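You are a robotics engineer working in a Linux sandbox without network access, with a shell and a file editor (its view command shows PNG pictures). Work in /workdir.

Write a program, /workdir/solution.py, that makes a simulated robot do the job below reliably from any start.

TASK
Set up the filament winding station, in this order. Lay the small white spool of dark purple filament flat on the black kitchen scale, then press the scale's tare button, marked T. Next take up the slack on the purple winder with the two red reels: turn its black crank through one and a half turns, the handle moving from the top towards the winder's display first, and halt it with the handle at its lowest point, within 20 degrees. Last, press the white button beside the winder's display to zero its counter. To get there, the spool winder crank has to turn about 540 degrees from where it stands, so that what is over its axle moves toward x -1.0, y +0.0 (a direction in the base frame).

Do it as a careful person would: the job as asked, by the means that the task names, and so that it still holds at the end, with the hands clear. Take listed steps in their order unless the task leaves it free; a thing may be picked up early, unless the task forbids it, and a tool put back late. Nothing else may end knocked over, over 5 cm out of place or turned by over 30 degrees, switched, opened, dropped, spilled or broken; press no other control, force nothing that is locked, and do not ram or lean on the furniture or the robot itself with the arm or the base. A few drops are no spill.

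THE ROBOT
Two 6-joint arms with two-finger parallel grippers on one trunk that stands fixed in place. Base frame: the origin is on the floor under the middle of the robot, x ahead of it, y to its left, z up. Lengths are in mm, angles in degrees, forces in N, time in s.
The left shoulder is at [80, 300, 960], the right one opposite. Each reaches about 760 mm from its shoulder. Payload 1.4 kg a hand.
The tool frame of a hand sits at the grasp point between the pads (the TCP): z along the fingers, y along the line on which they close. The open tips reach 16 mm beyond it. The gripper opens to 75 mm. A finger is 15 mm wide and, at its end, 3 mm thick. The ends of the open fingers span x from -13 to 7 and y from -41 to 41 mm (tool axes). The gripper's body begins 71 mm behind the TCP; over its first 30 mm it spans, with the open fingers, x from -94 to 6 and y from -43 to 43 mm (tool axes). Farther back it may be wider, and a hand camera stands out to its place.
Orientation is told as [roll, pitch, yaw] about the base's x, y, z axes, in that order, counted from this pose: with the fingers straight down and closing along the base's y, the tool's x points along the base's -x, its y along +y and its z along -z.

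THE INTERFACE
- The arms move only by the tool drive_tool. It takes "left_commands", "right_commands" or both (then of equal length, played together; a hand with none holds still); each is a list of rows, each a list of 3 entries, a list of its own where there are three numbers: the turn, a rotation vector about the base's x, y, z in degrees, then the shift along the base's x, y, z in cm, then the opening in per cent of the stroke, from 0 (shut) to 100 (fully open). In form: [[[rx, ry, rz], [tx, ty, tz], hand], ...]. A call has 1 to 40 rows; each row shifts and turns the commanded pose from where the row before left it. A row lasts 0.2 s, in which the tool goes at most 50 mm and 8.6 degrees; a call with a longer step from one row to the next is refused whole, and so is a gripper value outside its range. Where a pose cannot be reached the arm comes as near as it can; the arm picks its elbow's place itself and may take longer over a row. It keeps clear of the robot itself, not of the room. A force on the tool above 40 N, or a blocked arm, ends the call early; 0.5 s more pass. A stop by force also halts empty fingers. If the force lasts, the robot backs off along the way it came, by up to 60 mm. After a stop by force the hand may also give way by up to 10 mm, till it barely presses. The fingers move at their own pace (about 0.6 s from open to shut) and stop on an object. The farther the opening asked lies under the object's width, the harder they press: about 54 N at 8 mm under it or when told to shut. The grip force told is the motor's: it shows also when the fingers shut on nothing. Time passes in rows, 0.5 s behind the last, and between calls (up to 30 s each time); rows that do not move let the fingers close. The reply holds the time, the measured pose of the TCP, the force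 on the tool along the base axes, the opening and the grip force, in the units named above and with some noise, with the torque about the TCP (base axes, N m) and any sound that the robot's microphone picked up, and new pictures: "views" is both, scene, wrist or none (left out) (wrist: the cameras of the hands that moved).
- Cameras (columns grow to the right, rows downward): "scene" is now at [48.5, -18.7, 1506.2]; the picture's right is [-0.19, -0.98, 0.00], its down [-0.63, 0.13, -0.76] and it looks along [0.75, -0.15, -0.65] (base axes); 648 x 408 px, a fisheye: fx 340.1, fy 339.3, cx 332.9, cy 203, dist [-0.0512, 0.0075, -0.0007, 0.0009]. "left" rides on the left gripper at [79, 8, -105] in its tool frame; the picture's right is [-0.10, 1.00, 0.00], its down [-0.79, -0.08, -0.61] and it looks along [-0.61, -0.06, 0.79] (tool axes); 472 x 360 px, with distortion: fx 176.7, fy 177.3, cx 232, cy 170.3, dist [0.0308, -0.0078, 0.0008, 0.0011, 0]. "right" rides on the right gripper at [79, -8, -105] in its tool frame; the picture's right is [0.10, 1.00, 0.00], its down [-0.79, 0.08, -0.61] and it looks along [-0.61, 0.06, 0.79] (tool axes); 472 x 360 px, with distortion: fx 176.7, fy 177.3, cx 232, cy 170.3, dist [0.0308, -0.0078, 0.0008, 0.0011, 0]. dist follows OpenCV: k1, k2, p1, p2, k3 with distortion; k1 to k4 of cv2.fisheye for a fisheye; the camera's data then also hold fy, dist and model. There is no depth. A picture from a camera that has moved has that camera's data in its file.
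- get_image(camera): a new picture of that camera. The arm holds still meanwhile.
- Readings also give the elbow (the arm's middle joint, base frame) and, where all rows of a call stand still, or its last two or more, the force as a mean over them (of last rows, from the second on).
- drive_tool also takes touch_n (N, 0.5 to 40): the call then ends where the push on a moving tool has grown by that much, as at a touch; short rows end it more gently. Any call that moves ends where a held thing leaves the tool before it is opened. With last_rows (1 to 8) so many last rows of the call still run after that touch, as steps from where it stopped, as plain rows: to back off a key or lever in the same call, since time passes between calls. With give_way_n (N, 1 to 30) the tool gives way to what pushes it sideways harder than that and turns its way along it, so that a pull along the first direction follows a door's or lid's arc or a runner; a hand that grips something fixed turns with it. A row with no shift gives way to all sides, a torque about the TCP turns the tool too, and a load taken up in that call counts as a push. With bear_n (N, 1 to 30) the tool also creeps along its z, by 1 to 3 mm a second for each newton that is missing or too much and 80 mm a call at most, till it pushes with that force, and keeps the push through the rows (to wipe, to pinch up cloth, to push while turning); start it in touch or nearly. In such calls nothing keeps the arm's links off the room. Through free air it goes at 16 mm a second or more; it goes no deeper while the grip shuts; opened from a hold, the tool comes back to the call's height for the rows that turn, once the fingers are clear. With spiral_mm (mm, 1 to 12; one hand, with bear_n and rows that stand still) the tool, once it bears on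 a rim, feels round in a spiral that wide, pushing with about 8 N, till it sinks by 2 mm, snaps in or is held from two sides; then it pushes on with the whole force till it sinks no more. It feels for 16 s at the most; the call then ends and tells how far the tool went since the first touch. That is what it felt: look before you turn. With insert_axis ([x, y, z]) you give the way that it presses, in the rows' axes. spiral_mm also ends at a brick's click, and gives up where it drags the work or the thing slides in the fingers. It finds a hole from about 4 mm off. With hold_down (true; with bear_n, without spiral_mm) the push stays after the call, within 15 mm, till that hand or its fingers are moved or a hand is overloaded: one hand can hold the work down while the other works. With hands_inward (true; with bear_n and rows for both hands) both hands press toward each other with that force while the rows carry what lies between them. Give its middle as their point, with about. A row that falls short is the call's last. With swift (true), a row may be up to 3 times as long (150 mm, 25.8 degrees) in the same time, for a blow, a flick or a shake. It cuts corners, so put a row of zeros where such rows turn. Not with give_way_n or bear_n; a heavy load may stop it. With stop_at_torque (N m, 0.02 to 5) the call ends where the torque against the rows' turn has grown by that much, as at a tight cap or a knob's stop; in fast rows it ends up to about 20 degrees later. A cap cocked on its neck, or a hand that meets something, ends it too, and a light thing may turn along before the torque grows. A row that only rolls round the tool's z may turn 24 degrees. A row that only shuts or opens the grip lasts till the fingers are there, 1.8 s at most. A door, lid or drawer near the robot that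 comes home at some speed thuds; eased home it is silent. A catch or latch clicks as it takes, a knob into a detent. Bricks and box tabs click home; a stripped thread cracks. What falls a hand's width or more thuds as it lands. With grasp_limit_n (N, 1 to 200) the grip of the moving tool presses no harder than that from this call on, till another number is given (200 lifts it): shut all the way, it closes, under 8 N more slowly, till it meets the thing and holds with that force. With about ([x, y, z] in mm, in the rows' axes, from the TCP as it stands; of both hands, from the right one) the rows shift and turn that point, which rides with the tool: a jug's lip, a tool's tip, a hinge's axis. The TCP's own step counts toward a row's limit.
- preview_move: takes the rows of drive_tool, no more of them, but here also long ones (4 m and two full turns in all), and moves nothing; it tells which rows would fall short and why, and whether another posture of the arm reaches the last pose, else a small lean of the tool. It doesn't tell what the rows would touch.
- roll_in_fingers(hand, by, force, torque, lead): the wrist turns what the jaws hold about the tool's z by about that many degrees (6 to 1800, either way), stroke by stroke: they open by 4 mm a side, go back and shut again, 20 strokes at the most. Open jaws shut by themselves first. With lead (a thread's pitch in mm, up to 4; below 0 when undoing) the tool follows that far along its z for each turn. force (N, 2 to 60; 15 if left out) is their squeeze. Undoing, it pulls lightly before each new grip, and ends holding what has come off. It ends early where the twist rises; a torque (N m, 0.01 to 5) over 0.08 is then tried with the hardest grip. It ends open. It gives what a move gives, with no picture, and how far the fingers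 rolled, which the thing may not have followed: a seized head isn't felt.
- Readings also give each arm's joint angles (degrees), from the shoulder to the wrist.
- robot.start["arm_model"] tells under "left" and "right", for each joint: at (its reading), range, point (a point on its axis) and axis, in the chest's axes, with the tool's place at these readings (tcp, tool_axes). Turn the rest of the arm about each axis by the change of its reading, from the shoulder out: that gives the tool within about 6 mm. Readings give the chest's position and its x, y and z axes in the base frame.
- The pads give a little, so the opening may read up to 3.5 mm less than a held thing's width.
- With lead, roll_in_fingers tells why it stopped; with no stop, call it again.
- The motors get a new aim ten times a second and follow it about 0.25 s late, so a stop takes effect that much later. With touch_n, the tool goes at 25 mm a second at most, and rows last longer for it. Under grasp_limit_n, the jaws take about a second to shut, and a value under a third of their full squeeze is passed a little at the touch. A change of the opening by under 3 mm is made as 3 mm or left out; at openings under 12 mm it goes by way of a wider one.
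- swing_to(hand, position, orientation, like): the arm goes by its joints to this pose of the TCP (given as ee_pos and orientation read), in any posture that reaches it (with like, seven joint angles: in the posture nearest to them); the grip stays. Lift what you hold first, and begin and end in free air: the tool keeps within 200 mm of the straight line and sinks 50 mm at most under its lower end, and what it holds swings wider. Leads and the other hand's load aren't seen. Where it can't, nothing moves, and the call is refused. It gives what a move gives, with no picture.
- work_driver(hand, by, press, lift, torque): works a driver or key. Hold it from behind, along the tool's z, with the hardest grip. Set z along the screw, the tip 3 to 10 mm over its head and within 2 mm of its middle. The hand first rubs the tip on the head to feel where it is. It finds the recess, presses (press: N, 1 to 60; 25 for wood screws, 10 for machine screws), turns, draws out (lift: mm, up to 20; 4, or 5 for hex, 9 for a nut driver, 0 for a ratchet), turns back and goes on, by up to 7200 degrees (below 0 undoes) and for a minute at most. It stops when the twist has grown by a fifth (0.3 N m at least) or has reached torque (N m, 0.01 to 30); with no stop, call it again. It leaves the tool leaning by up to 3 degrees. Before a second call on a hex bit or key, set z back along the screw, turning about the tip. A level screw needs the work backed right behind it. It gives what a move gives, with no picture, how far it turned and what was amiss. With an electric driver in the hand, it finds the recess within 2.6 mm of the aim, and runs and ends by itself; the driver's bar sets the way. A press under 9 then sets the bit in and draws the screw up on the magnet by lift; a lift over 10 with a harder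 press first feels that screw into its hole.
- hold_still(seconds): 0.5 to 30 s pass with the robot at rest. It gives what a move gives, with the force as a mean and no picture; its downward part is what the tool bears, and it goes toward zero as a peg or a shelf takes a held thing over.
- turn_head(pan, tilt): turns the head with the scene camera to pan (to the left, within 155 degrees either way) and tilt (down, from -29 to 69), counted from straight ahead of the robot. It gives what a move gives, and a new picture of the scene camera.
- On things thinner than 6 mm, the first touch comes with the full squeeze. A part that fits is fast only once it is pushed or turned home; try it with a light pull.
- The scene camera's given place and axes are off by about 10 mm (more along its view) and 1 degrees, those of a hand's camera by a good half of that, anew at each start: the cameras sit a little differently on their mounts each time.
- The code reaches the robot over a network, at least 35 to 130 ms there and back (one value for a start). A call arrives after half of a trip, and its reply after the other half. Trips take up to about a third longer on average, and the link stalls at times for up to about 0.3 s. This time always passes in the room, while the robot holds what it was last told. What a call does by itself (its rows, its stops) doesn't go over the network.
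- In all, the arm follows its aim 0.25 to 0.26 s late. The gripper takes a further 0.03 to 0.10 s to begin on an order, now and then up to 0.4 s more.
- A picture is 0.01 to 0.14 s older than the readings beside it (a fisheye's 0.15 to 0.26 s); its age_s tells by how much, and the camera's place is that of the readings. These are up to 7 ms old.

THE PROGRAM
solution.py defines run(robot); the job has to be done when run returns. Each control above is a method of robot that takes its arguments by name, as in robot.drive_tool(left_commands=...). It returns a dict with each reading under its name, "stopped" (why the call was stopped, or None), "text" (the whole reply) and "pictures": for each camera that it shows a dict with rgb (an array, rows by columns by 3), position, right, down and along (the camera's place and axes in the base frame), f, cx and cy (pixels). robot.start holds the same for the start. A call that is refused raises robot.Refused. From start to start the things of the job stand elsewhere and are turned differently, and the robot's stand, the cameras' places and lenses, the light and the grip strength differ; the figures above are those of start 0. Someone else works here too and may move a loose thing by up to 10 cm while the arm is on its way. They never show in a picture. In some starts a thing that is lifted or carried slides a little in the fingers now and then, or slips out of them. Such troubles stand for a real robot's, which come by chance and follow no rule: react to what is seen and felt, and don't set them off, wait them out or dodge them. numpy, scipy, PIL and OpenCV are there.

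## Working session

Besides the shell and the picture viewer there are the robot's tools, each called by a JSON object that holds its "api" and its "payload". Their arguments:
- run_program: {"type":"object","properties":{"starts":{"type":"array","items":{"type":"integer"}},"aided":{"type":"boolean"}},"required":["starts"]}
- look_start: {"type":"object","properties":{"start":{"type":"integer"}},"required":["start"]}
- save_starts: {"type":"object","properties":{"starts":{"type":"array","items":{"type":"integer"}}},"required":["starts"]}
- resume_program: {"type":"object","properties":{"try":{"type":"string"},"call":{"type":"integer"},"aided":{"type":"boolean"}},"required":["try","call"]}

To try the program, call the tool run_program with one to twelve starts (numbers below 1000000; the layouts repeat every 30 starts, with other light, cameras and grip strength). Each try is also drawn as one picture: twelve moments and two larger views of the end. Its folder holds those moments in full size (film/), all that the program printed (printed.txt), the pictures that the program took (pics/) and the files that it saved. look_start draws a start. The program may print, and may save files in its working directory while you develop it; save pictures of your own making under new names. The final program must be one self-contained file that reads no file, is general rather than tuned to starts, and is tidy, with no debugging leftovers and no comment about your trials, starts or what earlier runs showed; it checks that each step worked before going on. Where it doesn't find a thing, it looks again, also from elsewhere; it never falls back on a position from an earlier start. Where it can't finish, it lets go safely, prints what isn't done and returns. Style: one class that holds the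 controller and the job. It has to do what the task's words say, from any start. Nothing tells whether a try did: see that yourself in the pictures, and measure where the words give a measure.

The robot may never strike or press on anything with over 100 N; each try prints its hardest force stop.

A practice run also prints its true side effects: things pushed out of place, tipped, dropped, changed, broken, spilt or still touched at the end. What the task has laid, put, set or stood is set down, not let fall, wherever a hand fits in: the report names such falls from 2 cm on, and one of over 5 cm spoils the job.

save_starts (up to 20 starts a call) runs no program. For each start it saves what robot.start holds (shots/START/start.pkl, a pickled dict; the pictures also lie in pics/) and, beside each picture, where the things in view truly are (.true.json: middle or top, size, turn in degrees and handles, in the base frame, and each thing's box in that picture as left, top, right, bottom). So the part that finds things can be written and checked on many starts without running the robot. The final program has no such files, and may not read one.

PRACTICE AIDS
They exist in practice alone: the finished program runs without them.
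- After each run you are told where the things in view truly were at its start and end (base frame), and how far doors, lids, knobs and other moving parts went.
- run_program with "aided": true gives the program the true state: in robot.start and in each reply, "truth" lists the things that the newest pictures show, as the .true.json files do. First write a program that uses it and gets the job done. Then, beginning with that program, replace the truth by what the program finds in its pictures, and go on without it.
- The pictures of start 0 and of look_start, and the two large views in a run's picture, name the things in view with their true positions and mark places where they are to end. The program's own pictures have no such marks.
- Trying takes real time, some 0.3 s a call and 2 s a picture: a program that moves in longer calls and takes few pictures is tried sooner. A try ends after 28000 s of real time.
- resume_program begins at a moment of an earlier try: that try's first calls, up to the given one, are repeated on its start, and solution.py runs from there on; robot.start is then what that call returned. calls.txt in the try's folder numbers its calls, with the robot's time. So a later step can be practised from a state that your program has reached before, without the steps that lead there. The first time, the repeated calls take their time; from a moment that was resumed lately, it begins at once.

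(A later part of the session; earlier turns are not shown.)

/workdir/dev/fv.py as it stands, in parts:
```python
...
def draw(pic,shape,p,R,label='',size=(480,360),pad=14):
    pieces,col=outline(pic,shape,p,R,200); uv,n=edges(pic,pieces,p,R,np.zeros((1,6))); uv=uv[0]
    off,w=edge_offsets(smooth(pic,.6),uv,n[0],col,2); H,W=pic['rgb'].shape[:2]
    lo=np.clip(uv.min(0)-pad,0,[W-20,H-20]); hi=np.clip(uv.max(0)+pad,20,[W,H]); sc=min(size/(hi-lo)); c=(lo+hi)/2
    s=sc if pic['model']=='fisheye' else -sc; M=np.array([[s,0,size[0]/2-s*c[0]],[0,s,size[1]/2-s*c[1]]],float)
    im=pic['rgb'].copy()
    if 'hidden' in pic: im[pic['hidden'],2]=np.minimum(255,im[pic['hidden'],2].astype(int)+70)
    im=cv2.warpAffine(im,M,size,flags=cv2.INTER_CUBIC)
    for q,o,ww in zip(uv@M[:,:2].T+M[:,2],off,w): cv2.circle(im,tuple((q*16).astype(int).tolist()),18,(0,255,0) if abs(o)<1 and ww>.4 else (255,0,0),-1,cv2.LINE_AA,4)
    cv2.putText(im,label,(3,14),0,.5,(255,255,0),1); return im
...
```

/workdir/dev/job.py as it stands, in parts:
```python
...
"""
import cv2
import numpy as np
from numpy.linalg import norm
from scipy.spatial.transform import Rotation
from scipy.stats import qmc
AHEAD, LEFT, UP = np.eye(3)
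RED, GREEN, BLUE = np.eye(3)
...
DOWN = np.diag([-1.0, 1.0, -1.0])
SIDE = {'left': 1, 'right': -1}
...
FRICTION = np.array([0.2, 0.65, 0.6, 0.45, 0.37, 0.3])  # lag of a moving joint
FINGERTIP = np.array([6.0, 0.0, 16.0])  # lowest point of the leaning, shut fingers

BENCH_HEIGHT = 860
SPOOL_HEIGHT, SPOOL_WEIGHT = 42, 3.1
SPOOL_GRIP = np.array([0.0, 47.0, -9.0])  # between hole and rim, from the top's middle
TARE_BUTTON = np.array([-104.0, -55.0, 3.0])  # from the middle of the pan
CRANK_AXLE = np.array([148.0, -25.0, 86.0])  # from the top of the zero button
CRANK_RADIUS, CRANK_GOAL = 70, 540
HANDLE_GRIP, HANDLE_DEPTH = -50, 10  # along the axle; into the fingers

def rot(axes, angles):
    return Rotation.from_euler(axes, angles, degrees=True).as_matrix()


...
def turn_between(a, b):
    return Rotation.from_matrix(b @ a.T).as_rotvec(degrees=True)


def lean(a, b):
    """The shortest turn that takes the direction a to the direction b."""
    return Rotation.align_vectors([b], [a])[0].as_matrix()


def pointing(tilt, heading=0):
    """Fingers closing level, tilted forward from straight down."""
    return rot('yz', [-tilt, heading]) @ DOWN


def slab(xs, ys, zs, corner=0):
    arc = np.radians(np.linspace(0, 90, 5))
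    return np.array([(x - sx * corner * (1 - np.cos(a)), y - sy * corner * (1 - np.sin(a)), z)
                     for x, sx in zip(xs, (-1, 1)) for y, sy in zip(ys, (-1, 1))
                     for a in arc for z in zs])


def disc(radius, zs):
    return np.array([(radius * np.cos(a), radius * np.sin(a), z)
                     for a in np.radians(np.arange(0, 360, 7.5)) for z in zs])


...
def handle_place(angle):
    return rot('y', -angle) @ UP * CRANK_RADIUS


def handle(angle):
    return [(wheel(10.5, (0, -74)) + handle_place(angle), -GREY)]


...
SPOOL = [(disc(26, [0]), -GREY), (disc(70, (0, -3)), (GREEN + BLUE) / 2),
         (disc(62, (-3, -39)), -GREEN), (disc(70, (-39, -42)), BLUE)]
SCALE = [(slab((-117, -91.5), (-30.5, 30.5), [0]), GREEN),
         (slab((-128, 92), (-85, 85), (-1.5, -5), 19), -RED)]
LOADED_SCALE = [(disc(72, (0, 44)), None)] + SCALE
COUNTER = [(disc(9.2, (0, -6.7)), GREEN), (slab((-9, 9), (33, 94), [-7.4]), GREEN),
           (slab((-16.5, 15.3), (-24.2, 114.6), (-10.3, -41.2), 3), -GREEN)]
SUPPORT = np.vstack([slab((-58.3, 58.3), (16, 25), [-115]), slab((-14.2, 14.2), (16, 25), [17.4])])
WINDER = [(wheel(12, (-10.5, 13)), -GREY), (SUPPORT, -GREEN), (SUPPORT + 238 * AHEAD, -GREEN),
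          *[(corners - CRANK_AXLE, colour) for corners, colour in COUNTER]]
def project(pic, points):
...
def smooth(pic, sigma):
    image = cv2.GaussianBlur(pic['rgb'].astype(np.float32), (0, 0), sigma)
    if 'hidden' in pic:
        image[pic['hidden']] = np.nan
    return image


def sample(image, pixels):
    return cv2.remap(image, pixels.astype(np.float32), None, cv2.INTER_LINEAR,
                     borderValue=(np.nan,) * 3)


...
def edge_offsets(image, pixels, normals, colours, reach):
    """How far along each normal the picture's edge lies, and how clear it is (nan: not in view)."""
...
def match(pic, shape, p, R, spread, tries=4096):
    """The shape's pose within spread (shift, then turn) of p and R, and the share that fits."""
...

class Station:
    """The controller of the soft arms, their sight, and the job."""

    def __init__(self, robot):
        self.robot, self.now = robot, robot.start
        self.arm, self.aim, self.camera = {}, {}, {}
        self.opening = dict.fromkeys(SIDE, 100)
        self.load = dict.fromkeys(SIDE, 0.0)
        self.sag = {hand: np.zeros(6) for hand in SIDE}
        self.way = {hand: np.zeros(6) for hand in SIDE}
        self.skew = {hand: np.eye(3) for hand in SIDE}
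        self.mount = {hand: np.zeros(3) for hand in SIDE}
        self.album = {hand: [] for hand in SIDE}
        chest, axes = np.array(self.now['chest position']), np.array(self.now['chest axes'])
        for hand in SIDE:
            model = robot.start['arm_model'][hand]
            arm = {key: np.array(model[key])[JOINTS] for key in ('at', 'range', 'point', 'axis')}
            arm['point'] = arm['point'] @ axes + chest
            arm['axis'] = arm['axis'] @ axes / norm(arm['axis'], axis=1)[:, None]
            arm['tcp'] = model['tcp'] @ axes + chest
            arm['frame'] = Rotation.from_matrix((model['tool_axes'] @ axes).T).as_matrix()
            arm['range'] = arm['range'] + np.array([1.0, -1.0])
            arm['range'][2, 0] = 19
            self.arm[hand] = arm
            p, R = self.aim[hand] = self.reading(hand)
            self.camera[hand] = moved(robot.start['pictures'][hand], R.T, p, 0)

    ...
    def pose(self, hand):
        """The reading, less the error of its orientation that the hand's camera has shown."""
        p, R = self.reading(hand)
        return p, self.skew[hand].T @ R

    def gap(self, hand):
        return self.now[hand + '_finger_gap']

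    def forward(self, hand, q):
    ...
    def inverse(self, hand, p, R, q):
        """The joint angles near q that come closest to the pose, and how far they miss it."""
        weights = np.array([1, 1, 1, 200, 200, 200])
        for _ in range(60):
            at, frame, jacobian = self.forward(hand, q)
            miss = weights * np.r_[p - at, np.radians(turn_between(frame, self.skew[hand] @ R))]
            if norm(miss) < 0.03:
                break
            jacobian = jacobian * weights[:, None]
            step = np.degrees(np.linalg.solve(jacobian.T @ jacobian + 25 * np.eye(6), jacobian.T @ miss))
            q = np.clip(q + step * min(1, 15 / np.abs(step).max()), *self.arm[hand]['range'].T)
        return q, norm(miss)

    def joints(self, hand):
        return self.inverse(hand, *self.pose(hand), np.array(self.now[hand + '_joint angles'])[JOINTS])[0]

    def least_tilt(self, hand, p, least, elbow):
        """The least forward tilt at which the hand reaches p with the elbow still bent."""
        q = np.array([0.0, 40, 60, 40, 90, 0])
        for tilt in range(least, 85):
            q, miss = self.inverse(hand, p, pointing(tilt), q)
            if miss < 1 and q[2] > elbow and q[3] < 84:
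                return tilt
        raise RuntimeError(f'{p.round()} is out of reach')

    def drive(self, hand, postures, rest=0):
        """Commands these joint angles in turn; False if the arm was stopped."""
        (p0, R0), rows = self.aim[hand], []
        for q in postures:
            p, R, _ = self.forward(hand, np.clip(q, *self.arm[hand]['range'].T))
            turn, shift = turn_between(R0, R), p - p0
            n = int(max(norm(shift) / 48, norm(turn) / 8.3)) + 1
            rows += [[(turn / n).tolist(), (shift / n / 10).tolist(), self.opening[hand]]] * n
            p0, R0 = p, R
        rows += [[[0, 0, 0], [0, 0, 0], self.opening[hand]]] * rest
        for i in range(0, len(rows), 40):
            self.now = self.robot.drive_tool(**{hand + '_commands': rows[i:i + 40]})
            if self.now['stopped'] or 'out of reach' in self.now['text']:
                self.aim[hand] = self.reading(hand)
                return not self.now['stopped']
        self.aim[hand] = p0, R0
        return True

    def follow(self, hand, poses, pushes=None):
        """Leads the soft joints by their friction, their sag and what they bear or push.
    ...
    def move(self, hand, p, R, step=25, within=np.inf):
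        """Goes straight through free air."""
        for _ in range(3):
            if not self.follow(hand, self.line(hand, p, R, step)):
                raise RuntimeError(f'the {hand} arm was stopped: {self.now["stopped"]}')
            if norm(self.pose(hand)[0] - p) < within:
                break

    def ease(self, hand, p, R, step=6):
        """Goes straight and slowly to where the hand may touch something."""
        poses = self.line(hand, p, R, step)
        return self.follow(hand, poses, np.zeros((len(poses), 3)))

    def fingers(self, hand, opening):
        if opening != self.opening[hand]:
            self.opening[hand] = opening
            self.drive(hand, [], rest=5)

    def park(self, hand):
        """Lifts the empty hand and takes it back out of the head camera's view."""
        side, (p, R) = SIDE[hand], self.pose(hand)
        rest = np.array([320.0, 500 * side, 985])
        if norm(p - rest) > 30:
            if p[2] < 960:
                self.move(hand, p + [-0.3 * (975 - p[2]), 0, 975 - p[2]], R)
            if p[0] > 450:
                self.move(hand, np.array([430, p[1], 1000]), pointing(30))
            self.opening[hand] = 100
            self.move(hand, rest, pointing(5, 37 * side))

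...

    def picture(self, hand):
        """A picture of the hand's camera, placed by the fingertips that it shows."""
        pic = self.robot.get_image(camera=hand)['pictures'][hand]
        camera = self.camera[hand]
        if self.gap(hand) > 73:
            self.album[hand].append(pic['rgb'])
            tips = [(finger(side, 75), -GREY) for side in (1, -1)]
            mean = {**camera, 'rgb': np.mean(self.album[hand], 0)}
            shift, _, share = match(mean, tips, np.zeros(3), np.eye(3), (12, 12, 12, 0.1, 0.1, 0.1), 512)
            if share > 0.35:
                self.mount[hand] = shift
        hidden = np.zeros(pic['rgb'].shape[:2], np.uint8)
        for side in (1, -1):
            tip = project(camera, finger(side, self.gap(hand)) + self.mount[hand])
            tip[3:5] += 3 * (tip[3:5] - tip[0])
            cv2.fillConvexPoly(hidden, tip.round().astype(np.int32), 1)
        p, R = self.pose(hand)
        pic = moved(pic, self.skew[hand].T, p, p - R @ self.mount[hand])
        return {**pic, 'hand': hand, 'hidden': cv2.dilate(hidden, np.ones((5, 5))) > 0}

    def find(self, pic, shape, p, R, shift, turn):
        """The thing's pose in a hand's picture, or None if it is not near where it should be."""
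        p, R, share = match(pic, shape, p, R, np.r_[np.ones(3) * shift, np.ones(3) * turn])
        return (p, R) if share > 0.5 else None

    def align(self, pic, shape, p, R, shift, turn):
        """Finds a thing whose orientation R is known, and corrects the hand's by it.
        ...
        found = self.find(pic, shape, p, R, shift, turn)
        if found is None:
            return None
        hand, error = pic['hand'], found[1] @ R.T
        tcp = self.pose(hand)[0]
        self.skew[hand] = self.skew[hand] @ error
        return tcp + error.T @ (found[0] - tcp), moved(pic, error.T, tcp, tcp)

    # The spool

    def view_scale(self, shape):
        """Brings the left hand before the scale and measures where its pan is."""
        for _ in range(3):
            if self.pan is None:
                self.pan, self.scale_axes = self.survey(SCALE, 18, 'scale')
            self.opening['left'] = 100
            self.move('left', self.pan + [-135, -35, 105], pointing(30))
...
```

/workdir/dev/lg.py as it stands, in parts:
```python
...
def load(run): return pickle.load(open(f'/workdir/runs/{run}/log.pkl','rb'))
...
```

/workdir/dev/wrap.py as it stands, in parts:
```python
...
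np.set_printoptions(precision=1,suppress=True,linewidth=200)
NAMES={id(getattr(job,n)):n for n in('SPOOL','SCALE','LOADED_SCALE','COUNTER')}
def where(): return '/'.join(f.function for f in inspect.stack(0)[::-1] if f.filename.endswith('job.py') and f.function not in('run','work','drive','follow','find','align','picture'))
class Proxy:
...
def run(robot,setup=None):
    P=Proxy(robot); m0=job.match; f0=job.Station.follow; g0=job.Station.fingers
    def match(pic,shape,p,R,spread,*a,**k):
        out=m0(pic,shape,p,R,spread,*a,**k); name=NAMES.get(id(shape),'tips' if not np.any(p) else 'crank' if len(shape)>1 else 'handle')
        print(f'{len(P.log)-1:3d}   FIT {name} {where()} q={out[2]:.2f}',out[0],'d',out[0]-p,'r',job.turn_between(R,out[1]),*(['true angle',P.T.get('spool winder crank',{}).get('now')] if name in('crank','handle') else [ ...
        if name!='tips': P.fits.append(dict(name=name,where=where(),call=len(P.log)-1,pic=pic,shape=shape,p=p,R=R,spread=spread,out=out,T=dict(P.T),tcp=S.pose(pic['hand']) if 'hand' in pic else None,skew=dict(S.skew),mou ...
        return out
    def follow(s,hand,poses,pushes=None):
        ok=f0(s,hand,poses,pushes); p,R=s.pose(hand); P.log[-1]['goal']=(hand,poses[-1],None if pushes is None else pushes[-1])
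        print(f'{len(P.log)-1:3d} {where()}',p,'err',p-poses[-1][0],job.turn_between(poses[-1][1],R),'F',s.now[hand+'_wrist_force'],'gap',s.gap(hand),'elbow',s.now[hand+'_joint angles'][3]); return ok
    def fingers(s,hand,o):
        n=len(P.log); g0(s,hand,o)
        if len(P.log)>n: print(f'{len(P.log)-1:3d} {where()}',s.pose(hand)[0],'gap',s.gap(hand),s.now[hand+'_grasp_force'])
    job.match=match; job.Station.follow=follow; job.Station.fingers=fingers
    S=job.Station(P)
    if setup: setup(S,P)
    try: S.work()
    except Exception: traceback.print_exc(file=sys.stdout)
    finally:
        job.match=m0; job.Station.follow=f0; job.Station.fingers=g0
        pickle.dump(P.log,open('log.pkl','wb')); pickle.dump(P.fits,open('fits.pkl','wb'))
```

```bash
cd /workdir; python - <<'E'
s=open('dev/job.py').read()
def rep(a,b,n=1):
    global s
    assert s.count(a)>=1,a
    s=s.replace(a,b)
rep("from scipy.spatial.transform","from scipy.optimize import lsq_linear\nfrom scipy.spatial.transform")
rep("""FINGERTIP = np""","""ELBOW_LIMIT, ELBOW_BENT = 32, 46  # readings of a straighter arm are far from true
FINGERTIP = np""")
rep("""TARE_BUTTON =""","""CARRY_HEIGHT = 16  # over the pan: low, in case the spool slips out
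FLAT_TILT, FLATTEST_TILT = 53, 58  # the hand's camera stays clear of the scale, of the bench
TARE_BUTTON =""")
rep("HANDLE_GRIP, HANDLE_DEPTH = -50, 10","HANDLE_GRIP, HANDLE_DEPTH = -52, 10")
rep("""SCALE = [(slab((-117, -91.5), (-30.5, 30.5), [0]), GREEN),
         (slab((-128, 92), (-85, 85), (-1.5, -5), 19), -RED)]
LOADED_SCALE = [(disc(72, (0, 44)), None)] + SCALE
COUNTER = [(disc(9.2, (0, -6.7)), GREEN), (slab((-9, 9), (33, 94), [-7.4]), GREEN),
""","""SCALE_DISPLAY = slab((-117, -91.5), (-30.5, 30.5), [0])
SCALE = [(disc(72, (0, 44)), None), (SCALE_DISPLAY, GREEN),
         (slab((-128, 92), (-85, 85), (-1.5, -5), 19), -RED)]
COUNTER_DISPLAY = slab((-9, 9), (33, 94), [-7.4])
COUNTER = [(disc(9.2, (0, -6.7)), GREEN), (COUNTER_DISPLAY, GREEN),
""")
rep('''class Station:''','''def shows_zero(pic, display, p, R, column):
    """Whether the digit around that column, of 120 across the display, is a nought."""
    (x0, y0, z), (x1, y1, _) = display.min(0), display.max(0)
    x, y = np.meshgrid(np.linspace(x1, x0, 40), np.linspace(y1, y0, 120), indexing='ij')
    pixels = project(pic, np.dstack([x, y, np.full_like(x, z)]) @ R.T + p)
    digit = np.nan_to_num(sample(pic['rgb'].astype(np.float32), pixels))[:, column - 16:column + 17, 1]
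    v, u = np.mgrid[-13:14, -12:13]
    ring = -np.exp(-9 * (np.hypot(u / 7.5, v / 11.5) - 1) ** 2).astype(np.float32)
    return cv2.matchTemplate(digit, ring, cv2.TM_CCOEFF_NORMED).max() > 0.77


class Station:''')
rep("arm['range'][2, 0] = 19","arm['range'][2, 0] = ELBOW_LIMIT")
rep("""        self.album = {hand: [] for hand in SIDE}
""","""        self.album = {hand: [] for hand in SIDE}
        self.pan = self.scale_axes = self.button = self.axle = self.winder_axes = None
        self.angle = 0
""")
a=s.index("        weights = np.array([1, 1, 1, 200"); b=s.index("    def joints(")
s=s[:a]+'''        weights, limits = np.array([1, 1, 2, 200, 200, 200]), self.arm[hand]['range'].T
        q = np.clip(q, *limits)
        for _ in range(40):
            at, frame, jacobian = self.forward(hand, q)
            miss = weights * np.r_[p - at, np.radians(turn_between(frame, self.skew[hand] @ R))]
            damped = np.vstack([np.radians(jacobian) * weights[:, None], 0.1 * np.eye(6)])
            step = lsq_linear(damped, np.r_[miss, np.zeros(6)], np.clip(limits - q, -15, 15), 'bvls').x
            q = q + step
            if norm(step) < 0.02:
                break
        return q, norm(miss)

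'''+s[b:]
a=s.index("    def least_tilt("); b=s.index("    def drive(")
s=s[:a]+'''    def least_tilt(self, hand, p, least):
        """The least forward tilt at which the hand reaches p with the elbow well bent."""
        q = np.array([0.0, 40, 60, 40, 90, 0])
        for tilt in range(least, FLATTEST_TILT):
            q, miss = self.inverse(hand, p, pointing(tilt), q)
            if miss < 1 and q[2] > ELBOW_BENT:
                return tilt
        return FLATTEST_TILT

'''+s[b:]
a=s.index("    def park(")
s=s[:a]+'''    def withdraw(self, hand, back, rise):
        """Opens the hand and draws it back along its fingers and up."""
        self.load[hand] = 0
        self.fingers(hand, 100)
        p, R = self.pose(hand)
        self.ease(hand, p - R[:, 2] * back + UP * rise, R, 10)

    def park(self, hand):
        """Lifts the empty hand and takes it back out of the head camera's view."""
        side, (p, R) = SIDE[hand], self.pose(hand)
        rest = np.array([320.0, 500 * side, 985])
        if norm(p - rest) > 30:
            if p[2] < 960:
                self.move(hand, p + (975 - p[2]) * (UP - 0.4 * AHEAD), R)
            if p[0] > 450:
                self.move(hand, np.array([430, p[1], 1000]), pointing(30))
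            self.opening[hand] = 100
            self.move(hand, rest, pointing(5, 37 * side))

    # Sight

    def survey(self, shape, height, name):
        """Finds a thing of about that height on the bench with the head camera."""
        for hand in SIDE:
            self.park(hand)
        spread = (220, 450, 20, 10, 10, 0.1) if shape is SPOOL else (220, 450, 8, 0.1, 0.1, 25)
        for pan, tilt in ((0, 45), (20, 42), (-20, 42), (0, 55)):
            pic = self.robot.turn_head(pan=pan, tilt=tilt)['pictures']['scene']
            middle = rot('z', pan) @ [650, 0, BENCH_HEIGHT + height]
            p, R, share = match(pic, shape, middle, np.eye(3), spread, 16384)
            if share > 0.5:
                return p, R
        raise RuntimeError(f'the {name} is nowhere to be seen')

'''+s[s.index("    def picture("):s.index("    # The spool")]+'''    def view(self, hand, place, R, shape, p, axes, name):
        """Looks at a thing from that place, if need be from others near it, and aligns to it."""
        self.opening[hand] = 100
        for shift in ([0, 0, 0], [-25, 20, 10], [-25, -20, 25]):
            self.move(hand, place + shift, R)
            found = self.align(self.picture(hand), shape, p, axes, 35, 7)
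            if found:
                return found
        raise RuntimeError(f'the {name} is not where it was seen')

    def view_scale(self):
        self.pan, pic = self.view('left', self.pan + [-135, -35, 105], pointing(30),
                                  SCALE, self.pan, self.scale_axes, 'scale')
        return pic

    def view_counter(self):
        self.button, pic = self.view('right', self.button + [-25, 15, 85], pointing(42),
                                     COUNTER, self.button, self.winder_axes, 'counter')
        return pic

    def view_crank(self):
        """Looks at the crank from the side and measures its angle."""
        axes, shape = self.winder_axes, handle(self.angle)
        self.axle, pic = self.view('right', self.axle + axes @ [-150, -150, 65], axes @ pointing(50, 45),
                                   shape + WINDER, self.axle, axes, 'winder')
        _, R, share = match(pic, shape, self.axle, axes, (1, 1, 1, 0.1, 60, 0.1), 256)
        if share < 0.4:
            raise RuntimeError("the crank's handle is not to be seen")
        self.angle -= turn_between(np.eye(3), axes.T @ R)[1]

    def see_spool(self, top, R, shift, turn):
        """The middle of the spool's top and its axes, from where the left hand is."""
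        found = self.find(self.picture('left'), SPOOL, top, R, shift, (turn, turn, 0.1))
        if found is None:
            raise RuntimeError('the spool is not where it was')
        return found[0], lean(UP, found[1] @ UP)

    # The spool

    def grip_spool(self, top):
        """Takes the spool between hole and rim; gives the tilt that the reach called for."""
        hand, look = 'left', top + [-110, 35, 85]
        over_pan = self.pan + SPOOL_GRIP + UP * (SPOOL_HEIGHT + CARRY_HEIGHT)
        self.move(hand, look, pointing(self.least_tilt(hand, look, 32)))
        top, slope = self.see_spool(top, np.eye(3), 40, 12)
        for _ in range(3):
            grip = top + slope @ SPOOL_GRIP
            tilt = self.least_tilt(hand, grip, self.least_tilt(hand, over_pan, 38))
            self.move(hand, grip + [-15, 0, 48], pointing(tilt))
            before, (top, slope) = top, self.see_spool(top, slope, 18, 4)
            if norm(top - before) < 15:
                break
        grip = top + slope @ SPOOL_GRIP + UP * 0.3 * max(0, tilt - 45)
        R = lean(LEFT, slope @ LEFT) @ pointing(tilt)
        self.move(hand, grip + [-6, 0, 28], R, 10)
        self.ease(hand, grip, R)
        if norm(self.pose(hand)[0] - grip) > 14:
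            raise RuntimeError('the fingers did not get down beside the spool')
        self.fingers(hand, 0)
        if not 40 < self.gap(hand) < 60:
            raise RuntimeError('the fingers missed the spool')
        self.load[hand] = SPOOL_WEIGHT
        return tilt

    def held_spool(self):
        """Where the spool's top is from the TCP once it is level, and the hand's axes then."""
        p, R = self.pose('left')
        top, slope = self.see_spool(p - SPOOL_GRIP, np.eye(3), 18, 14)
        return slope.T @ (top - p), slope.T @ R

    def carry_spool(self, goal):
        """Lifts the spool, carries it low and level, and sets it down with its top at goal."""
        hand, height = 'left', self.pan[2] + SPOOL_HEIGHT + CARRY_HEIGHT
        p, R = self.pose(hand)
        self.move(hand, p + (height + SPOOL_GRIP[2] - p[2]) * (UP - 0.3 * AHEAD), R, 8)
        offset, R = self.held_spool()
        self.move(hand, np.r_[self.pose(hand)[0][:2], height - offset[2]], R, 8, 5)
        offset, R = self.held_spool()
        self.move(hand, np.r_[goal[:2], height] - offset, R, 15)
        offset, R = self.held_spool()
        self.set_down(goal - offset, R)

    def set_down(self, p, R):
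        """Lowers the spool and hands its weight over before the fingers open."""
        hand = 'left'
        self.ease(hand, p, R, 5)
        self.load[hand] = 0
        self.follow(hand, [(p - 2 * UP, R)] * 3, np.outer((0.6, 0.3, 0), SPOOL_WEIGHT * UP))
        self.withdraw(hand, 40, 35)

    def lay_spool(self):
        self.pan, self.scale_axes = self.survey(SCALE, 18, 'scale')
        top = self.survey(SPOOL, SPOOL_HEIGHT, 'spool')[0]
        for _ in range(4):
            pic = self.view_scale()
            goal = self.pan + UP * SPOOL_HEIGHT
            found = self.find(pic, SPOOL, goal, np.eye(3), 30, (8, 8, 0.1))
            if found and (np.abs(found[0] - goal) < (18, 15, 6)).all():
                return
            if self.grip_spool(top) > FLAT_TILT:
                goal = np.r_[self.pose('left')[0][:2], BENCH_HEIGHT + SPOOL_HEIGHT] + DRAW_NEARER
            self.carry_spool(goal)
            top = goal
        raise RuntimeError('the spool is not on the pan')

    # The buttons

    def press(self, hand, shape, origin, axes, button, tilt):
        """Presses the button of a thing with the shut fingers; True if it clicked."""
        R = pointing(tilt)
        self.fingers(hand, 0)
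        self.move(hand, origin + axes @ button + UP * 32 - R @ FINGERTIP, R)
        found = self.align(self.picture(hand), shape, origin, axes, 12, 3)
        if found is None:
            return False
        target = found[0] + axes @ button - R @ FINGERTIP
        self.move(hand, target + UP * 12, R, 8)
        self.ease(hand, target - UP * 2, R, 4)
        clicked = 'click' in self.now['text']
        for force in (2, 4, 6, 8, 10):
            done = clicked
            free = self.follow(hand, [(target - UP * 2, R)] * 2, [-force * UP] * 2)
            clicked |= 'click' in self.now['text']
            if done or not free:
                break
        self.follow(hand, [(target, R)] * 2, np.outer((0.5, 0), -force * UP))
        self.ease(hand, target + UP * 35, R, 12)
        return clicked

    def tare(self):
        """Done when the display shows nought, or after two clicks if it cannot be read."""
        clicks = 0
        for _ in range(4):
            clicks += self.press('left', SCALE, self.pan, self.scale_axes, TARE_BUTTON, 32)
            pic = self.view_scale()
            if clicks > 1 or shows_zero(pic, SCALE_DISPLAY, self.pan, self.scale_axes, 41):
                return
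        raise RuntimeError('the tare button does not answer')

    def zero(self):
        """Done when the display shows nought, or after two clicks if it cannot be read."""
        clicks = 0
        self.view_counter()
        for _ in range(4):
            clicks += self.press('right', COUNTER, self.button, self.winder_axes, np.zeros(3), 42)
            pic = self.view_counter()
            if clicks > 1 or shows_zero(pic, COUNTER_DISPLAY, self.button, self.winder_axes, 53):
                return
        raise RuntimeError('the zero button does not answer')

    # The crank

    def crank_pose(self, angle, tilt, back=0):
        """The hand on the handle, its fingers closing across it and its camera off the stand."""
        R = self.winder_axes @ rot('zxy', [-90, 22, -tilt]) @ DOWN
        p = self.axle + self.winder_axes @ (handle_place(angle) + HANDLE_GRIP * LEFT)
        return p + R[:, 2] * (HANDLE_DEPTH - back), R

    def held_angle(self, near):
        p, R = self.pose('right')
        x, _, z = (p - R[:, 2] * HANDLE_DEPTH - self.axle) @ self.winder_axes
        return near + (np.degrees(np.arctan2(-x, z)) - near + 180) % 360 - 180

    def stroke(self):
        """How far the next stroke turns, and the hand's tilt at its beginning."""
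        span = np.clip(CRANK_GOAL - self.angle, -38, 38)
        middle = np.radians(self.angle + span / 2)
        return span, 76 - 15 * np.sin(middle) + 8 * np.cos(middle) - span / 2

    def turn_crank(self):
        """Turns the crank to its goal in strokes, in each of which the hand turns with it."""
        hand, axes, force = 'right', self.winder_axes, 1.5
        tilt = self.stroke()[1]
        self.move(hand, *self.crank_pose(self.angle, tilt, 110))
        self.move(hand, *self.crank_pose(self.angle, tilt, 55))
        found = self.align(self.picture(hand), handle(self.angle) + WINDER[:2], self.axle, axes, 14, 3)
        if found:
            self.axle = found[0]
        self.move(hand, *self.crank_pose(self.angle, tilt), 12, 4)
        for _ in range(24):
            angle, (span, first) = self.angle, self.stroke()
            if first != tilt:
                self.follow(hand, [self.crank_pose(angle, t) for t in np.linspace(tilt, first, 8)[1:]])
            self.fingers(hand, 0)
            if not 15 < self.gap(hand) < 30:
                break
            turns = np.linspace(0, span, 7)[1:]
            pushes = [axes @ handle_place(angle + t + 90) * np.sign(span) * force / CRANK_RADIUS
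                      for t in turns]
            free = self.follow(hand, [self.crank_pose(angle + t, first + t) for t in turns], pushes)
            self.angle, tilt = self.held_angle(angle + span), first + span
            force = np.clip(force + 0.06 * (angle + span - self.angle) * np.sign(span), 0, 6)
            self.opening[hand] = 70
            self.follow(hand, [self.pose(hand)] * 2, np.zeros((2, 3)))
            if not free or abs(CRANK_GOAL - self.angle) < 4:
                break
        self.withdraw(hand, 90, 10)

    def wind(self):
        self.button, self.winder_axes = self.survey(COUNTER, 44, 'winder')
        self.axle = self.button + self.winder_axes @ CRANK_AXLE
        for _ in range(5):
            self.view_crank()
            if abs(CRANK_GOAL - self.angle) < 9:
                return
            self.turn_crank()
        raise RuntimeError(f'the crank stands at {self.angle:.0f} degrees')

    # The job

    def let_go(self):
        """Sets down what is still held and draws back a hand that is among the things."""
        if self.load['left'] and self.gap('left') > 30:
            p, R = self.pose('left')
            self.set_down(np.r_[p[:2], BENCH_HEIGHT + SPOOL_HEIGHT + SPOOL_GRIP[2]], R)
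        for hand, back, rise in (('left', 40, 35), ('right', 90, 10)):
            if self.pose(hand)[0][0] > 470:
                self.withdraw(hand, back, rise)

    def work(self):
        steps = [('lay the spool on the scale', self.lay_spool), ('tare the scale', self.tare),
                 ('turn the crank', self.wind), ('zero the counter', self.zero)]
        troubles = 0
        while steps and troubles < 10:
            try:
                steps[0][1]()
                print('Done:', steps.pop(0)[0])
            except (RuntimeError, self.robot.Refused) as trouble:
                print(f'Could not {steps[0][0]} yet: {trouble}')
                troubles += 1
                self.let_go()
        if steps:
            print('Not done:', '; '.join(name for name, _ in steps))
        for hand in SIDE:
            with suppress(RuntimeError, self.robot.Refused):
                self.park(hand)


def run(robot):
    Station(robot).work()
'''
rep('import cv2\n','from contextlib import suppress\n\nimport cv2\n')
rep("TARE_BUTTON =","DRAW_NEARER = np.array([-70.0, -35.0, 0.0])  # new place of a far spool, from the grip\nTARE_BUTTON =")
open('dev/job.py','w').write(s)
w=open('dev/wrap.py').read()
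w=w.replace("('SPOOL','SCALE','LOADED_SCALE','COUNTER')","('SPOOL','SCALE','COUNTER')")
w=w.replace("def where()","import builtins\nOUT=[sys.stdout]\ndef print(*a,**k): builtins.print(*a,file=OUT[0],flush=True)\ndef where()")
w=w.replace("    P=Proxy(robot);","    OUT[0]=open('debug.txt','w')\n    def both(*a): builtins.print(*a); print('   ##',*a)\n    job.print=both\n    P=Proxy(robot);")
w=w.replace("'find','align','picture'","'find','align','picture','view','see_spool'")
w=w.replace("    job.match=match;","    z0=job.shows_zero\n    def sz(*a):\n        r=z0(*a); print('   ZERO',r); return r\n    job.shows_zero=sz; job.match=match;").replace("job.match=m0;","job.shows_zero=z0; job.match=m0;")
open('dev/wrap.py','w').write(w)
f=open('dev/fv.py').read().replace("off,w=edge_offsets(smooth(pic,.6),uv,n[0],col,2);","off,w=edge_offsets(smooth(pic,.6),uv,n[0],col,2); w=np.nan_to_num(w);"); open('dev/fv.py','w').write(f)
E
cat > dev/e7.py <<'E'
import sys,pickle,glob,json,time; sys.path.insert(0,'/workdir/dev')
from job import *
np.set_printoptions(precision=1,suppress=True,linewidth=200)
class Rb: start=pickle.load(open('/workdir/shots/0/start.pkl','rb'))
S=Station(Rb); t0=time.time()
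for s in (7,5,4,11,22,36%30,18,27,1):
    t=json.load(open(glob.glob(f'/workdir/shots/{s}/pics/*scene.true.json')[0])); t=t if isinstance(t,list) else t.get('things',t); T={a['name']:a for a in t}
    top=np.array(T['part-used spool']['centre'])+[0,0,21.]; pan=np.array(T['kitchen scale pan']['top'])
    look=top+[-110,35,85]; grip=top+SPOOL_GRIP; op=pan+SPOOL_GRIP+UP*58
    tl=S.least_tilt('left',look,32); tilt=S.least_tilt('left',grip,S.least_tilt('left',op,38))
    el=lambda p,t:'%.0f/%.0f'%(lambda r:(r[0][2],r[1]))(S.inverse('left',p,pointing(t),np.array([0.,40,60,40,90,0])))
    print(s,'look',tl,el(look,tl),'tilt',tilt,'hover',el(grip+[-15,0,48],tilt),'pre',el(grip+[-6,0,28],tilt),'grip',el(grip,tilt),'lift',el(grip+[-10,0,34],tilt),'pan',el(op,tilt),'view',el(pan+[-135,-35,105],30),'tare',el(pan+TARE_BUTTON+[0,0,45],32))
print(time.time()-t0)
q,m=S.inverse('left',np.array([720,40,930.]),pointing(45),np.array([0.,40,60,40,90,0])); p,R,_=S.forward('left',q); print(q,m,p,turn_between(pointing(45),R))
E
python dev/e7.py
```

```text
7 look 32 91/0 tilt 38 hover 86/0 pre 86/0 grip 89/0 lift 87/0 pan 56/0 view 80/0 tare 83/0
5 look 32 76/0 tilt 38 hover 67/0 pre 67/0 grip 70/0 lift 68/0 pan 56/0 view 80/0 tare 83/0
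4 look 32 68/0 tilt 47 hover 73/0 pre 72/0 grip 74/0 lift 73/0 pan 49/0 view 64/0 tare 68/0
11 look 32 49/0 tilt 43 hover 44/0 pre 43/0 grip 46/0 lift 44/0 pan 68/0 view 80/0 tare 83/0
22 look 36 49/0 tilt 48 hover 47/0 pre 46/0 grip 48/0 lift 47/0 pan 77/0 view 80/0 tare 83/0
6 look 38 48/0 tilt 50 hover 46/0 pre 45/0 grip 48/0 lift 47/0 pan 81/0 view 80/0 tare 83/0
18 look 40 47/0 tilt 53 hover 47/0 pre 46/0 grip 47/0 lift 47/0 pan 85/0 view 80/0 tare 83/0
27 look 44 47/0 tilt 56 hover 46/0 pre 45/0 grip 47/0 lift 46/0 pan 88/0 view 75/0 tare 77/0
1 look 45 49/0 tilt 58 hover 48/0 pre 47/0 grip 48/0 lift 48/0 pan 91/0 view 75/0 tare 77/0
0.20928740501403809
[ 24.2  64.9  32.   29.5 105.9  15.3] 50.82328298061922 [689.9  54.2 927.6] [ -3.4 -10.1  -2.2]
```

{"api": "run_program", "payload": {"starts": [33,36,38,42,57,31], "aided": true}}

```text
start 33: the program ran to its end; ended at 204 s after 126 calls; force stops 0; side effects: none; picture: runs/012_start33/film.png
truly, at the start (base frame, mm): part-used spool middle [562.0, 67.0, 881.0], turned -65.0 degrees; kitchen scale pan top [638.0, 300.0, 878.0], turned -90.0 degrees; kitchen scale tare button middle [534.0, 245.0, 879.0], slid to -0.0 (shut 0.0, open 2.0); spool winder crank middle [650.0, -86.0, 993.0], turned to 0.0 degrees (shut 0.0, open 360.0); spool winder zero button middle [502.0, -125.0, 900.0], slid to -0.0 (shut 0.0, open 3.0); kitchen scale middle [620.0, 300.0, 869.0], turned -90.0 degrees; drying bench third drawer middle [680.0, 446.0, 733.0], slid to 0.0 (shut 0.0, open 330.0); model turret middle [550.0, 630.0, 883.0], turned 0.0 degrees; printed knob middle [650.0, 630.0, 874.0], turned 0.0 degrees; drying bench fourth drawer middle [680.0, 19.0, 733.0], slid to 0.0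 (shut 0.0, open 330.0)
truly, at the end (base frame, mm): part-used spool middle [642.0, 300.0, 899.0], turned -66.0 degrees; kitchen scale tare button middle [534.0, 245.0, 879.0], slid to -0.0 (shut 0.0, open 2.0); spool winder crank middle [650.0, -86.0, 987.0], turned to 535.3 degrees (shut 0.0, open 360.0); model turret middle [550.0, 630.0, 883.0], turned 0.0 degrees; printed knob middle [650.0, 630.0, 874.0], turned 0.0 degrees; kitchen scale middle [620.0, 300.0, 869.0], turned -90.0 degrees; load bracket middle [615.0, 720.0, 882.0], turned -70.0 degrees; load bracket middle [615.0, 800.0, 882.0], turned -90.0 degrees; drying bench third drawer middle [680.0, 446.0, 733.0], slid to 0.0 (shut 0.0, open 330.0)
truly, parts that move: kitchen scale tare button slides from 0 (shut) to 2 (open) mm: -0 at the start, -0 to 2 on the way, -0 at the end; spool winder crank turns from 0 (shut) to 360 (open) degrees: 0 at the start, -0.1 to 535.3 on the way, 535.3 at the end; spool winder zero button slides from 0 (shut) to 3 (open) mm: -0 at the start, -0 to 3 on the way, -0 at the end; drying bench third drawer slides from 0 (shut) to 330 (open) mm: 0 at the start, 0 to 0 on the way, 0 at the end; drying bench fourth drawer slides from 0 (shut) to 330 (open) mm: 0 at the start, 0 to 0 on the way, 0 at the end; turntable scanner table turns from 0 (shut) to 360 (open) degrees: -0 at the start, -0 to -0 on the way, -0 at the end; right spare dry box lid turns from 0 (shut) to 115 (open) degrees: -0 at the start, -0 to -0 on the way, -0 at the end; turntable scanner start button slides from 0 (shut) to 3 (open) mm: -0 at the start, -0 to -0 on the way, -0 at the end
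Done: lay the spool on the scale
Done: tare the scale
Done: turn the crank
Done: zero the counter

start 36: the program ran to its end; ended at 244 s after 151 calls; force stops 0; side effects: none; picture: runs/012_start36/film.png
truly, at the start (base frame, mm): part-used spool middle [658.0, 16.0, 881.0], turned -121.0 degrees; kitchen scale pan top [638.0, 250.0, 878.0], turned -90.0 degrees; spool winder crank middle [650.0, -136.0, 993.0], turned to 0.0 degrees (shut 0.0, open 360.0); kitchen scale middle [620.0, 250.0, 869.0], turned -90.0 degrees; model turret middle [550.0, 580.0, 883.0], turned 0.0 degrees; drying bench third drawer middle [680.0, 396.0, 733.0], slid to 0.0 (shut 0.0, open 330.0); printed knob middle [650.0, 580.0, 874.0], turned 0.0 degrees; drying bench fourth drawer middle [680.0, -31.0, 733.0], slid to 0.0 (shut 0.0, open 330.0); load bracket middle [615.0, 670.0, 882.0], turned -70.0 degrees; turntable scanner start button middle [812.0, 145.0, 895.0], slid to -0.0 (shut 0.0, open 3.0)
truly, at the end (base frame, mm): part-used spool middle [638.0, 243.0, 899.0], turned -114.0 degrees; kitchen scale tare button middle [534.0, 195.0, 879.0], slid to -0.0 (shut 0.0, open 2.0); spool winder crank middle [650.0, -136.0, 987.0], turned to 540.9 degrees (shut 0.0, open 360.0); model turret middle [550.0, 580.0, 883.0], turned 0.0 degrees; dark gel tin middle [540.0, 695.0, 870.0], turned -80.0 degrees; load bracket middle [615.0, 670.0, 882.0], turned -70.0 degrees; printed knob middle [650.0, 580.0, 874.0], turned 0.0 degrees; load bracket middle [615.0, 750.0, 882.0], turned -90.0 degrees; kitchen scale middle [620.0, 250.0, 869.0], turned -90.0 degrees; lab oven heat dial middle [694.0, 720.0, 990.0], turned to 0.0 degrees (shut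 0.0, open 180.0); lab oven start button middle [700.0, 720.0, 920.0], slid to -0.0 (shut 0.0, open 3.0)
truly, parts that move: spool winder crank turns from 0 (shut) to 360 (open) degrees: 0 at the start, 0 to 540.9 on the way, 540.9 at the end; drying bench third drawer slides from 0 (shut) to 330 (open) mm: 0 at the start, 0 to 0 on the way, 0 at the end; drying bench fourth drawer slides from 0 (shut) to 330 (open) mm: 0 at the start, 0 to 0 on the way, 0 at the end; turntable scanner start button slides from 0 (shut) to 3 (open) mm: -0 at the start, -0 to -0 on the way, -0 at the end; lab oven heat dial turns from 0 (shut) to 180 (open) degrees: 0 at the start, 0 to 0 on the way, 0 at the end; lab oven start button slides from 0 (shut) to 3 (open) mm: -0 at the start, -0 to -0 on the way, -0 at the end; right spare dry box lid turns from 0 (shut) to 115 (open) degrees: -0 at the start, -0 to -0 on the way, -0 at the end; turntable scanner table turns from 0 (shut) to 360 (open) degrees: -0 at the start, -0 to -0 on the way, -0 at the end
Done: lay the spool on the scale
Done: tare the scale
Done: turn the crank
Done: zero the counter

start 38: the program ran to its end; ended at 228 s after 139 calls; force stops 0; side effects: none; picture: runs/012_start38/film.png
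truly, at the start (base frame, mm): part-used spool middle [656.0, 50.0, 881.0], turned 48.0 degrees; kitchen scale pan top [638.0, 250.0, 878.0], turned -90.0 degrees; spool winder crank middle [650.0, -136.0, 993.0], turned to 0.0 degrees (shut 0.0, open 360.0); spool winder zero button middle [502.0, -175.0, 900.0], slid to -0.0 (shut 0.0, open 3.0); kitchen scale middle [620.0, 250.0, 869.0], turned -90.0 degrees; model turret middle [550.0, 580.0, 883.0], turned 0.0 degrees; drying bench third drawer middle [680.0, 396.0, 733.0], slid to 0.0 (shut 0.0, open 330.0); printed knob middle [650.0, 580.0, 874.0], turned 0.0 degrees; drying bench fourth drawer middle [680.0, -31.0, 733.0], slid to 0.0 (shut 0.0, open 330.0); load bracket middle [615.0, 670.0, 882.0], turned -70.0 degrees; turntable scanner start button middle [812.0, 145.0, 895.0], slid to -0.0 (shut 0.0, open 3.0); right spare dry box middle [820.0, 430.0, 986.0], turned -90.0 degrees
truly, at the end (base frame, mm): part-used spool middle [640.0, 251.0, 899.0], turned 48.0 degrees; kitchen scale tare button middle [534.0, 195.0, 879.0], slid to -0.0 (shut 0.0, open 2.0); spool winder crank middle [650.0, -136.0, 987.0], turned to 539.3 degrees (shut 0.0, open 360.0); model turret middle [550.0, 580.0, 883.0], turned 0.0 degrees; dark gel tin middle [540.0, 695.0, 870.0], turned -80.0 degrees; printed knob middle [650.0, 580.0, 874.0], turned 0.0 degrees; load bracket middle [615.0, 670.0, 882.0], turned -70.0 degrees; kitchen scale middle [620.0, 250.0, 869.0], turned -90.0 degrees; load bracket middle [615.0, 750.0, 882.0], turned -90.0 degrees; lab oven heat dial middle [694.0, 720.0, 990.0], turned to 0.0 degrees (shut 0.0, open 180.0); lab oven start button middle [700.0, 720.0, 920.0], slid to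 -0.0 (shut 0.0, open 3.0); drying bench third drawer middle [680.0, 396.0, 733.0], slid to 0.0 (shut 0.0, open 330.0)
truly, parts that move: spool winder crank turns from 0 (shut) to 360 (open) degrees: 0 at the start, -0.1 to 539.3 on the way, 539.3 at the end; spool winder zero button slides from 0 (shut) to 3 (open) mm: -0 at the start, -0 to 2.8 on the way, -0 at the end; drying bench third drawer slides from 0 (shut) to 330 (open) mm: 0 at the start, 0 to 0 on the way, 0 at the end; drying bench fourth drawer slides from 0 (shut) to 330 (open) mm: 0 at the start, 0 to 0 on the way, 0 at the end; turntable scanner start button slides from 0 (shut) to 3 (open) mm: -0 at the start, -0 to -0 on the way, -0 at the end; lab oven heat dial turns from 0 (shut) to 180 (open) degrees: 0 at the start, 0 to 0 on the way, 0 at the end; lab oven start button slides from 0 (shut) to 3 (open) mm: -0 at the start, -0 to -0 on the way, -0 at the end; turntable scanner table turns from 0 (shut) to 360 (open) degrees: -0 at the start, -0 to -0 on the way, -0 at the end
Done: lay the spool on the scale
Done: tare the scale
Done: turn the crank
Done: zero the counter

start 42: the program ran to its end; ended at 209 s after 127 calls; force stops 0; side effects: none; picture: runs/012_start42/film.png
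truly, at the start (base frame, mm): part-used spool middle [670.0, 49.0, 881.0], turned 2.0 degrees; kitchen scale pan top [638.0, 250.0, 878.0], turned -90.0 degrees; spool winder crank middle [650.0, -136.0, 993.0], turned to 0.0 degrees (shut 0.0, open 360.0); spool winder zero button middle [502.0, -175.0, 900.0], slid to -0.0 (shut 0.0, open 3.0); kitchen scale middle [620.0, 250.0, 869.0], turned -90.0 degrees; model turret middle [550.0, 580.0, 883.0], turned 0.0 degrees; drying bench third drawer middle [680.0, 396.0, 733.0], slid to 0.0 (shut 0.0, open 330.0); printed knob middle [650.0, 580.0, 874.0], turned 0.0 degrees; drying bench fourth drawer middle [680.0, -31.0, 733.0], slid to 0.0 (shut 0.0, open 330.0); load bracket middle [615.0, 670.0, 882.0], turned -70.0 degrees; turntable scanner start button middle [812.0, 145.0, 895.0], slid to -0.0 (shut 0.0, open 3.0)
truly, at the end (base frame, mm): part-used spool middle [642.0, 250.0, 899.0], turned 6.0 degrees; kitchen scale tare button middle [534.0, 195.0, 879.0], slid to -0.0 (shut 0.0, open 2.0); spool winder crank middle [650.0, -136.0, 987.0], turned to 531.5 degrees (shut 0.0, open 360.0); model turret middle [550.0, 580.0, 883.0], turned 0.0 degrees; dark gel tin middle [540.0, 695.0, 870.0], turned -80.0 degrees; load bracket middle [615.0, 670.0, 882.0], turned -70.0 degrees; printed knob middle [650.0, 580.0, 874.0], turned 0.0 degrees; load bracket middle [615.0, 750.0, 882.0], turned -90.0 degrees; kitchen scale middle [620.0, 251.0, 869.0], turned -90.0 degrees; lab oven heat dial middle [694.0, 720.0, 990.0], turned to 0.0 degrees (shut 0.0, open 180.0); lab oven start button middle [700.0, 720.0, 920.0], slid to -0.0 (shut 0.0, open 3.0)
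truly, parts that move: spool winder crank turns from 0 (shut) to 360 (open) degrees: 0 at the start, -0.3 to 531.5 on the way, 531.5 at the end; spool winder zero button slides from 0 (shut) to 3 (open) mm: -0 at the start, -0 to 3 on the way, -0 at the end; drying bench third drawer slides from 0 (shut) to 330 (open) mm: 0 at the start, 0 to 0 on the way, 0 at the end; drying bench fourth drawer slides from 0 (shut) to 330 (open) mm: 0 at the start, 0 to 0 on the way, 0 at the end; turntable scanner start button slides from 0 (shut) to 3 (open) mm: -0 at the start, -0 to -0 on the way, -0 at the end; lab oven heat dial turns from 0 (shut) to 180 (open) degrees: 0 at the start, 0 to 0 on the way, 0 at the end; lab oven start button slides from 0 (shut) to 3 (open) mm: -0 at the start, -0 to -0 on the way, -0 at the end; right spare dry box lid turns from 0 (shut) to 115 (open) degrees: -0 at the start, -0 to -0 on the way, -0 at the end
Done: lay the spool on the scale
Done: tare the scale
Done: turn the crank
Done: zero the counter

start 57: the program ran to its end; ended at 229 s after 149 calls; force stops 0; side effects: none; picture: runs/012_start57/film.png
truly, at the start (base frame, mm): part-used spool middle [659.0, -29.0, 881.0], turned 7.0 degrees; kitchen scale pan top [638.0, 200.0, 878.0], turned -90.0 degrees; spool winder crank middle [650.0, -186.0, 993.0], turned to 0.0 degrees (shut 0.0, open 360.0); kitchen scale middle [620.0, 200.0, 869.0], turned -90.0 degrees; model turret middle [550.0, 530.0, 883.0], turned 0.0 degrees; drying bench third drawer middle [680.0, 346.0, 733.0], slid to 0.0 (shut 0.0, open 330.0); printed knob middle [650.0, 530.0, 874.0], turned 0.0 degrees; dark gel tin middle [540.0, 645.0, 870.0], turned -80.0 degrees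; drying bench fourth drawer middle [680.0, -81.0, 733.0], slid to 0.0 (shut 0.0, open 330.0); load bracket middle [615.0, 620.0, 882.0], turned -70.0 degrees; right spare dry box middle [820.0, 380.0, 986.0], turned -90.0 degrees
truly, at the end (base frame, mm): part-used spool middle [645.0, 200.0, 899.0], turned 9.0 degrees; kitchen scale tare button middle [534.0, 145.0, 879.0], slid to -0.0 (shut 0.0, open 2.0); spool winder crank middle [650.0, -186.0, 987.0], turned to 546.3 degrees (shut 0.0, open 360.0); model turret middle [550.0, 530.0, 883.0], turned 0.0 degrees; dark gel tin middle [540.0, 645.0, 870.0], turned -80.0 degrees; load bracket middle [615.0, 620.0, 882.0], turned -70.0 degrees; printed knob middle [650.0, 530.0, 874.0], turned 0.0 degrees; load bracket middle [615.0, 700.0, 882.0], turned -90.0 degrees; lab oven heat dial middle [694.0, 670.0, 990.0], turned to 0.0 degrees (shut 0.0, open 180.0); lab oven start button middle [700.0, 670.0, 920.0], slid to -0.0 (shut 0.0, open 3.0); kitchen scale middle [620.0, 200.0, 869.0], turned -90.0 degrees
truly, parts that move: spool winder crank turns from 0 (shut) to 360 (open) degrees: 0 at the start, -0.3 to 546.3 on the way, 546.3 at the end; drying bench third drawer slides from 0 (shut) to 330 (open) mm: 0 at the start, 0 to 0 on the way, 0 at the end; drying bench fourth drawer slides from 0 (shut) to 330 (open) mm: 0 at the start, 0 to 0 on the way, 0 at the end; lab oven heat dial turns from 0 (shut) to 180 (open) degrees: 0 at the start, 0 to 0 on the way, 0 at the end; lab oven start button slides from 0 (shut) to 3 (open) mm: -0 at the start, -0 to -0 on the way, -0 at the end; spool winder zero button slides from 0 (shut) to 3 (open) mm: -0 at the start, -0 to 3 on the way, -0 at the end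; turntable scanner start button slides from 0 (shut) to 3 (open) mm: -0 at the start, -0 to -0 on the way, -0 at the end; right spare dry box lid turns from 0 (shut) to 115 (open) degrees: -0 at the start, -0 to -0 on the way, -0 at the end
Done: lay the spool on the scale
Done: tare the scale
Done: turn the crank
Done: zero the counter

start 31: the program ran to its end; ended at 233 s after 144 calls; force stops 0; side effects: none; picture: runs/012_start31/film.png
truly, at the start (base frame, mm): part-used spool middle [677.0, -9.0, 881.0], turned -140.0 degrees; kitchen scale pan top [638.0, 200.0, 878.0], turned -90.0 degrees; spool winder crank middle [650.0, -186.0, 993.0], turned to 0.0 degrees (shut 0.0, open 360.0); kitchen scale middle [620.0, 200.0, 869.0], turned -90.0 degrees; model turret middle [550.0, 530.0, 883.0], turned 0.0 degrees; drying bench third drawer middle [680.0, 346.0, 733.0], slid to 0.0 (shut 0.0, open 330.0); printed knob middle [650.0, 530.0, 874.0], turned 0.0 degrees; drying bench fourth drawer middle [680.0, -81.0, 733.0], slid to 0.0 (shut 0.0, open 330.0); load bracket middle [615.0, 620.0, 882.0], turned -70.0 degrees; right spare dry box middle [820.0, 380.0, 986.0], turned -90.0 degrees
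truly, at the end (base frame, mm): part-used spool middle [644.0, 196.0, 899.0], turned -145.0 degrees; kitchen scale tare button middle [534.0, 145.0, 879.0], slid to -0.0 (shut 0.0, open 2.0); spool winder crank middle [650.0, -186.0, 987.0], turned to 548.6 degrees (shut 0.0, open 360.0); spool winder zero button middle [502.0, -225.0, 900.0], slid to -0.0 (shut 0.0, open 3.0); model turret middle [550.0, 530.0, 883.0], turned 0.0 degrees; dark gel tin middle [540.0, 645.0, 870.0], turned -80.0 degrees; load bracket middle [615.0, 620.0, 882.0], turned -70.0 degrees; printed knob middle [650.0, 530.0, 874.0], turned 0.0 degrees; load bracket middle [615.0, 700.0, 882.0], turned -90.0 degrees; lab oven heat dial middle [694.0, 670.0, 990.0], turned to 0.0 degrees (shut 0.0, open 180.0); lab oven start button middle [700.0, 670.0, 920.0], slid to -0.0 (shut 0.0, open 3.0); kitchen scale middle [620.0, 200.0, 869.0], turned -90.0 degrees
truly, parts that move: spool winder crank turns from 0 (shut) to 360 (open) degrees: 0 at the start, -0.2 to 548.6 on the way, 548.6 at the end; drying bench third drawer slides from 0 (shut) to 330 (open) mm: 0 at the start, 0 to 0 on the way, 0 at the end; drying bench fourth drawer slides from 0 (shut) to 330 (open) mm: 0 at the start, 0 to 0 on the way, 0 at the end; lab oven heat dial turns from 0 (shut) to 180 (open) degrees: 0 at the start, 0 to 0 on the way, 0 at the end; lab oven start button slides from 0 (shut) to 3 (open) mm: -0 at the start, -0 to -0 on the way, -0 at the end; spool winder zero button slides from 0 (shut) to 3 (open) mm: -0 at the start, -0 to 2.2 on the way, -0 at the end; turntable scanner start button slides from 0 (shut) to 3 (open) mm: -0 at the start, -0 to -0 on the way, -0 at the end; turntable scanner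 table turns from 0 (shut) to 360 (open) degrees: -0 at the start, -0 to -0 on the way, -0 at the end
Done: lay the spool on the scale
Done: tare the scale
Done: turn the crank
Done: zero the counter
```

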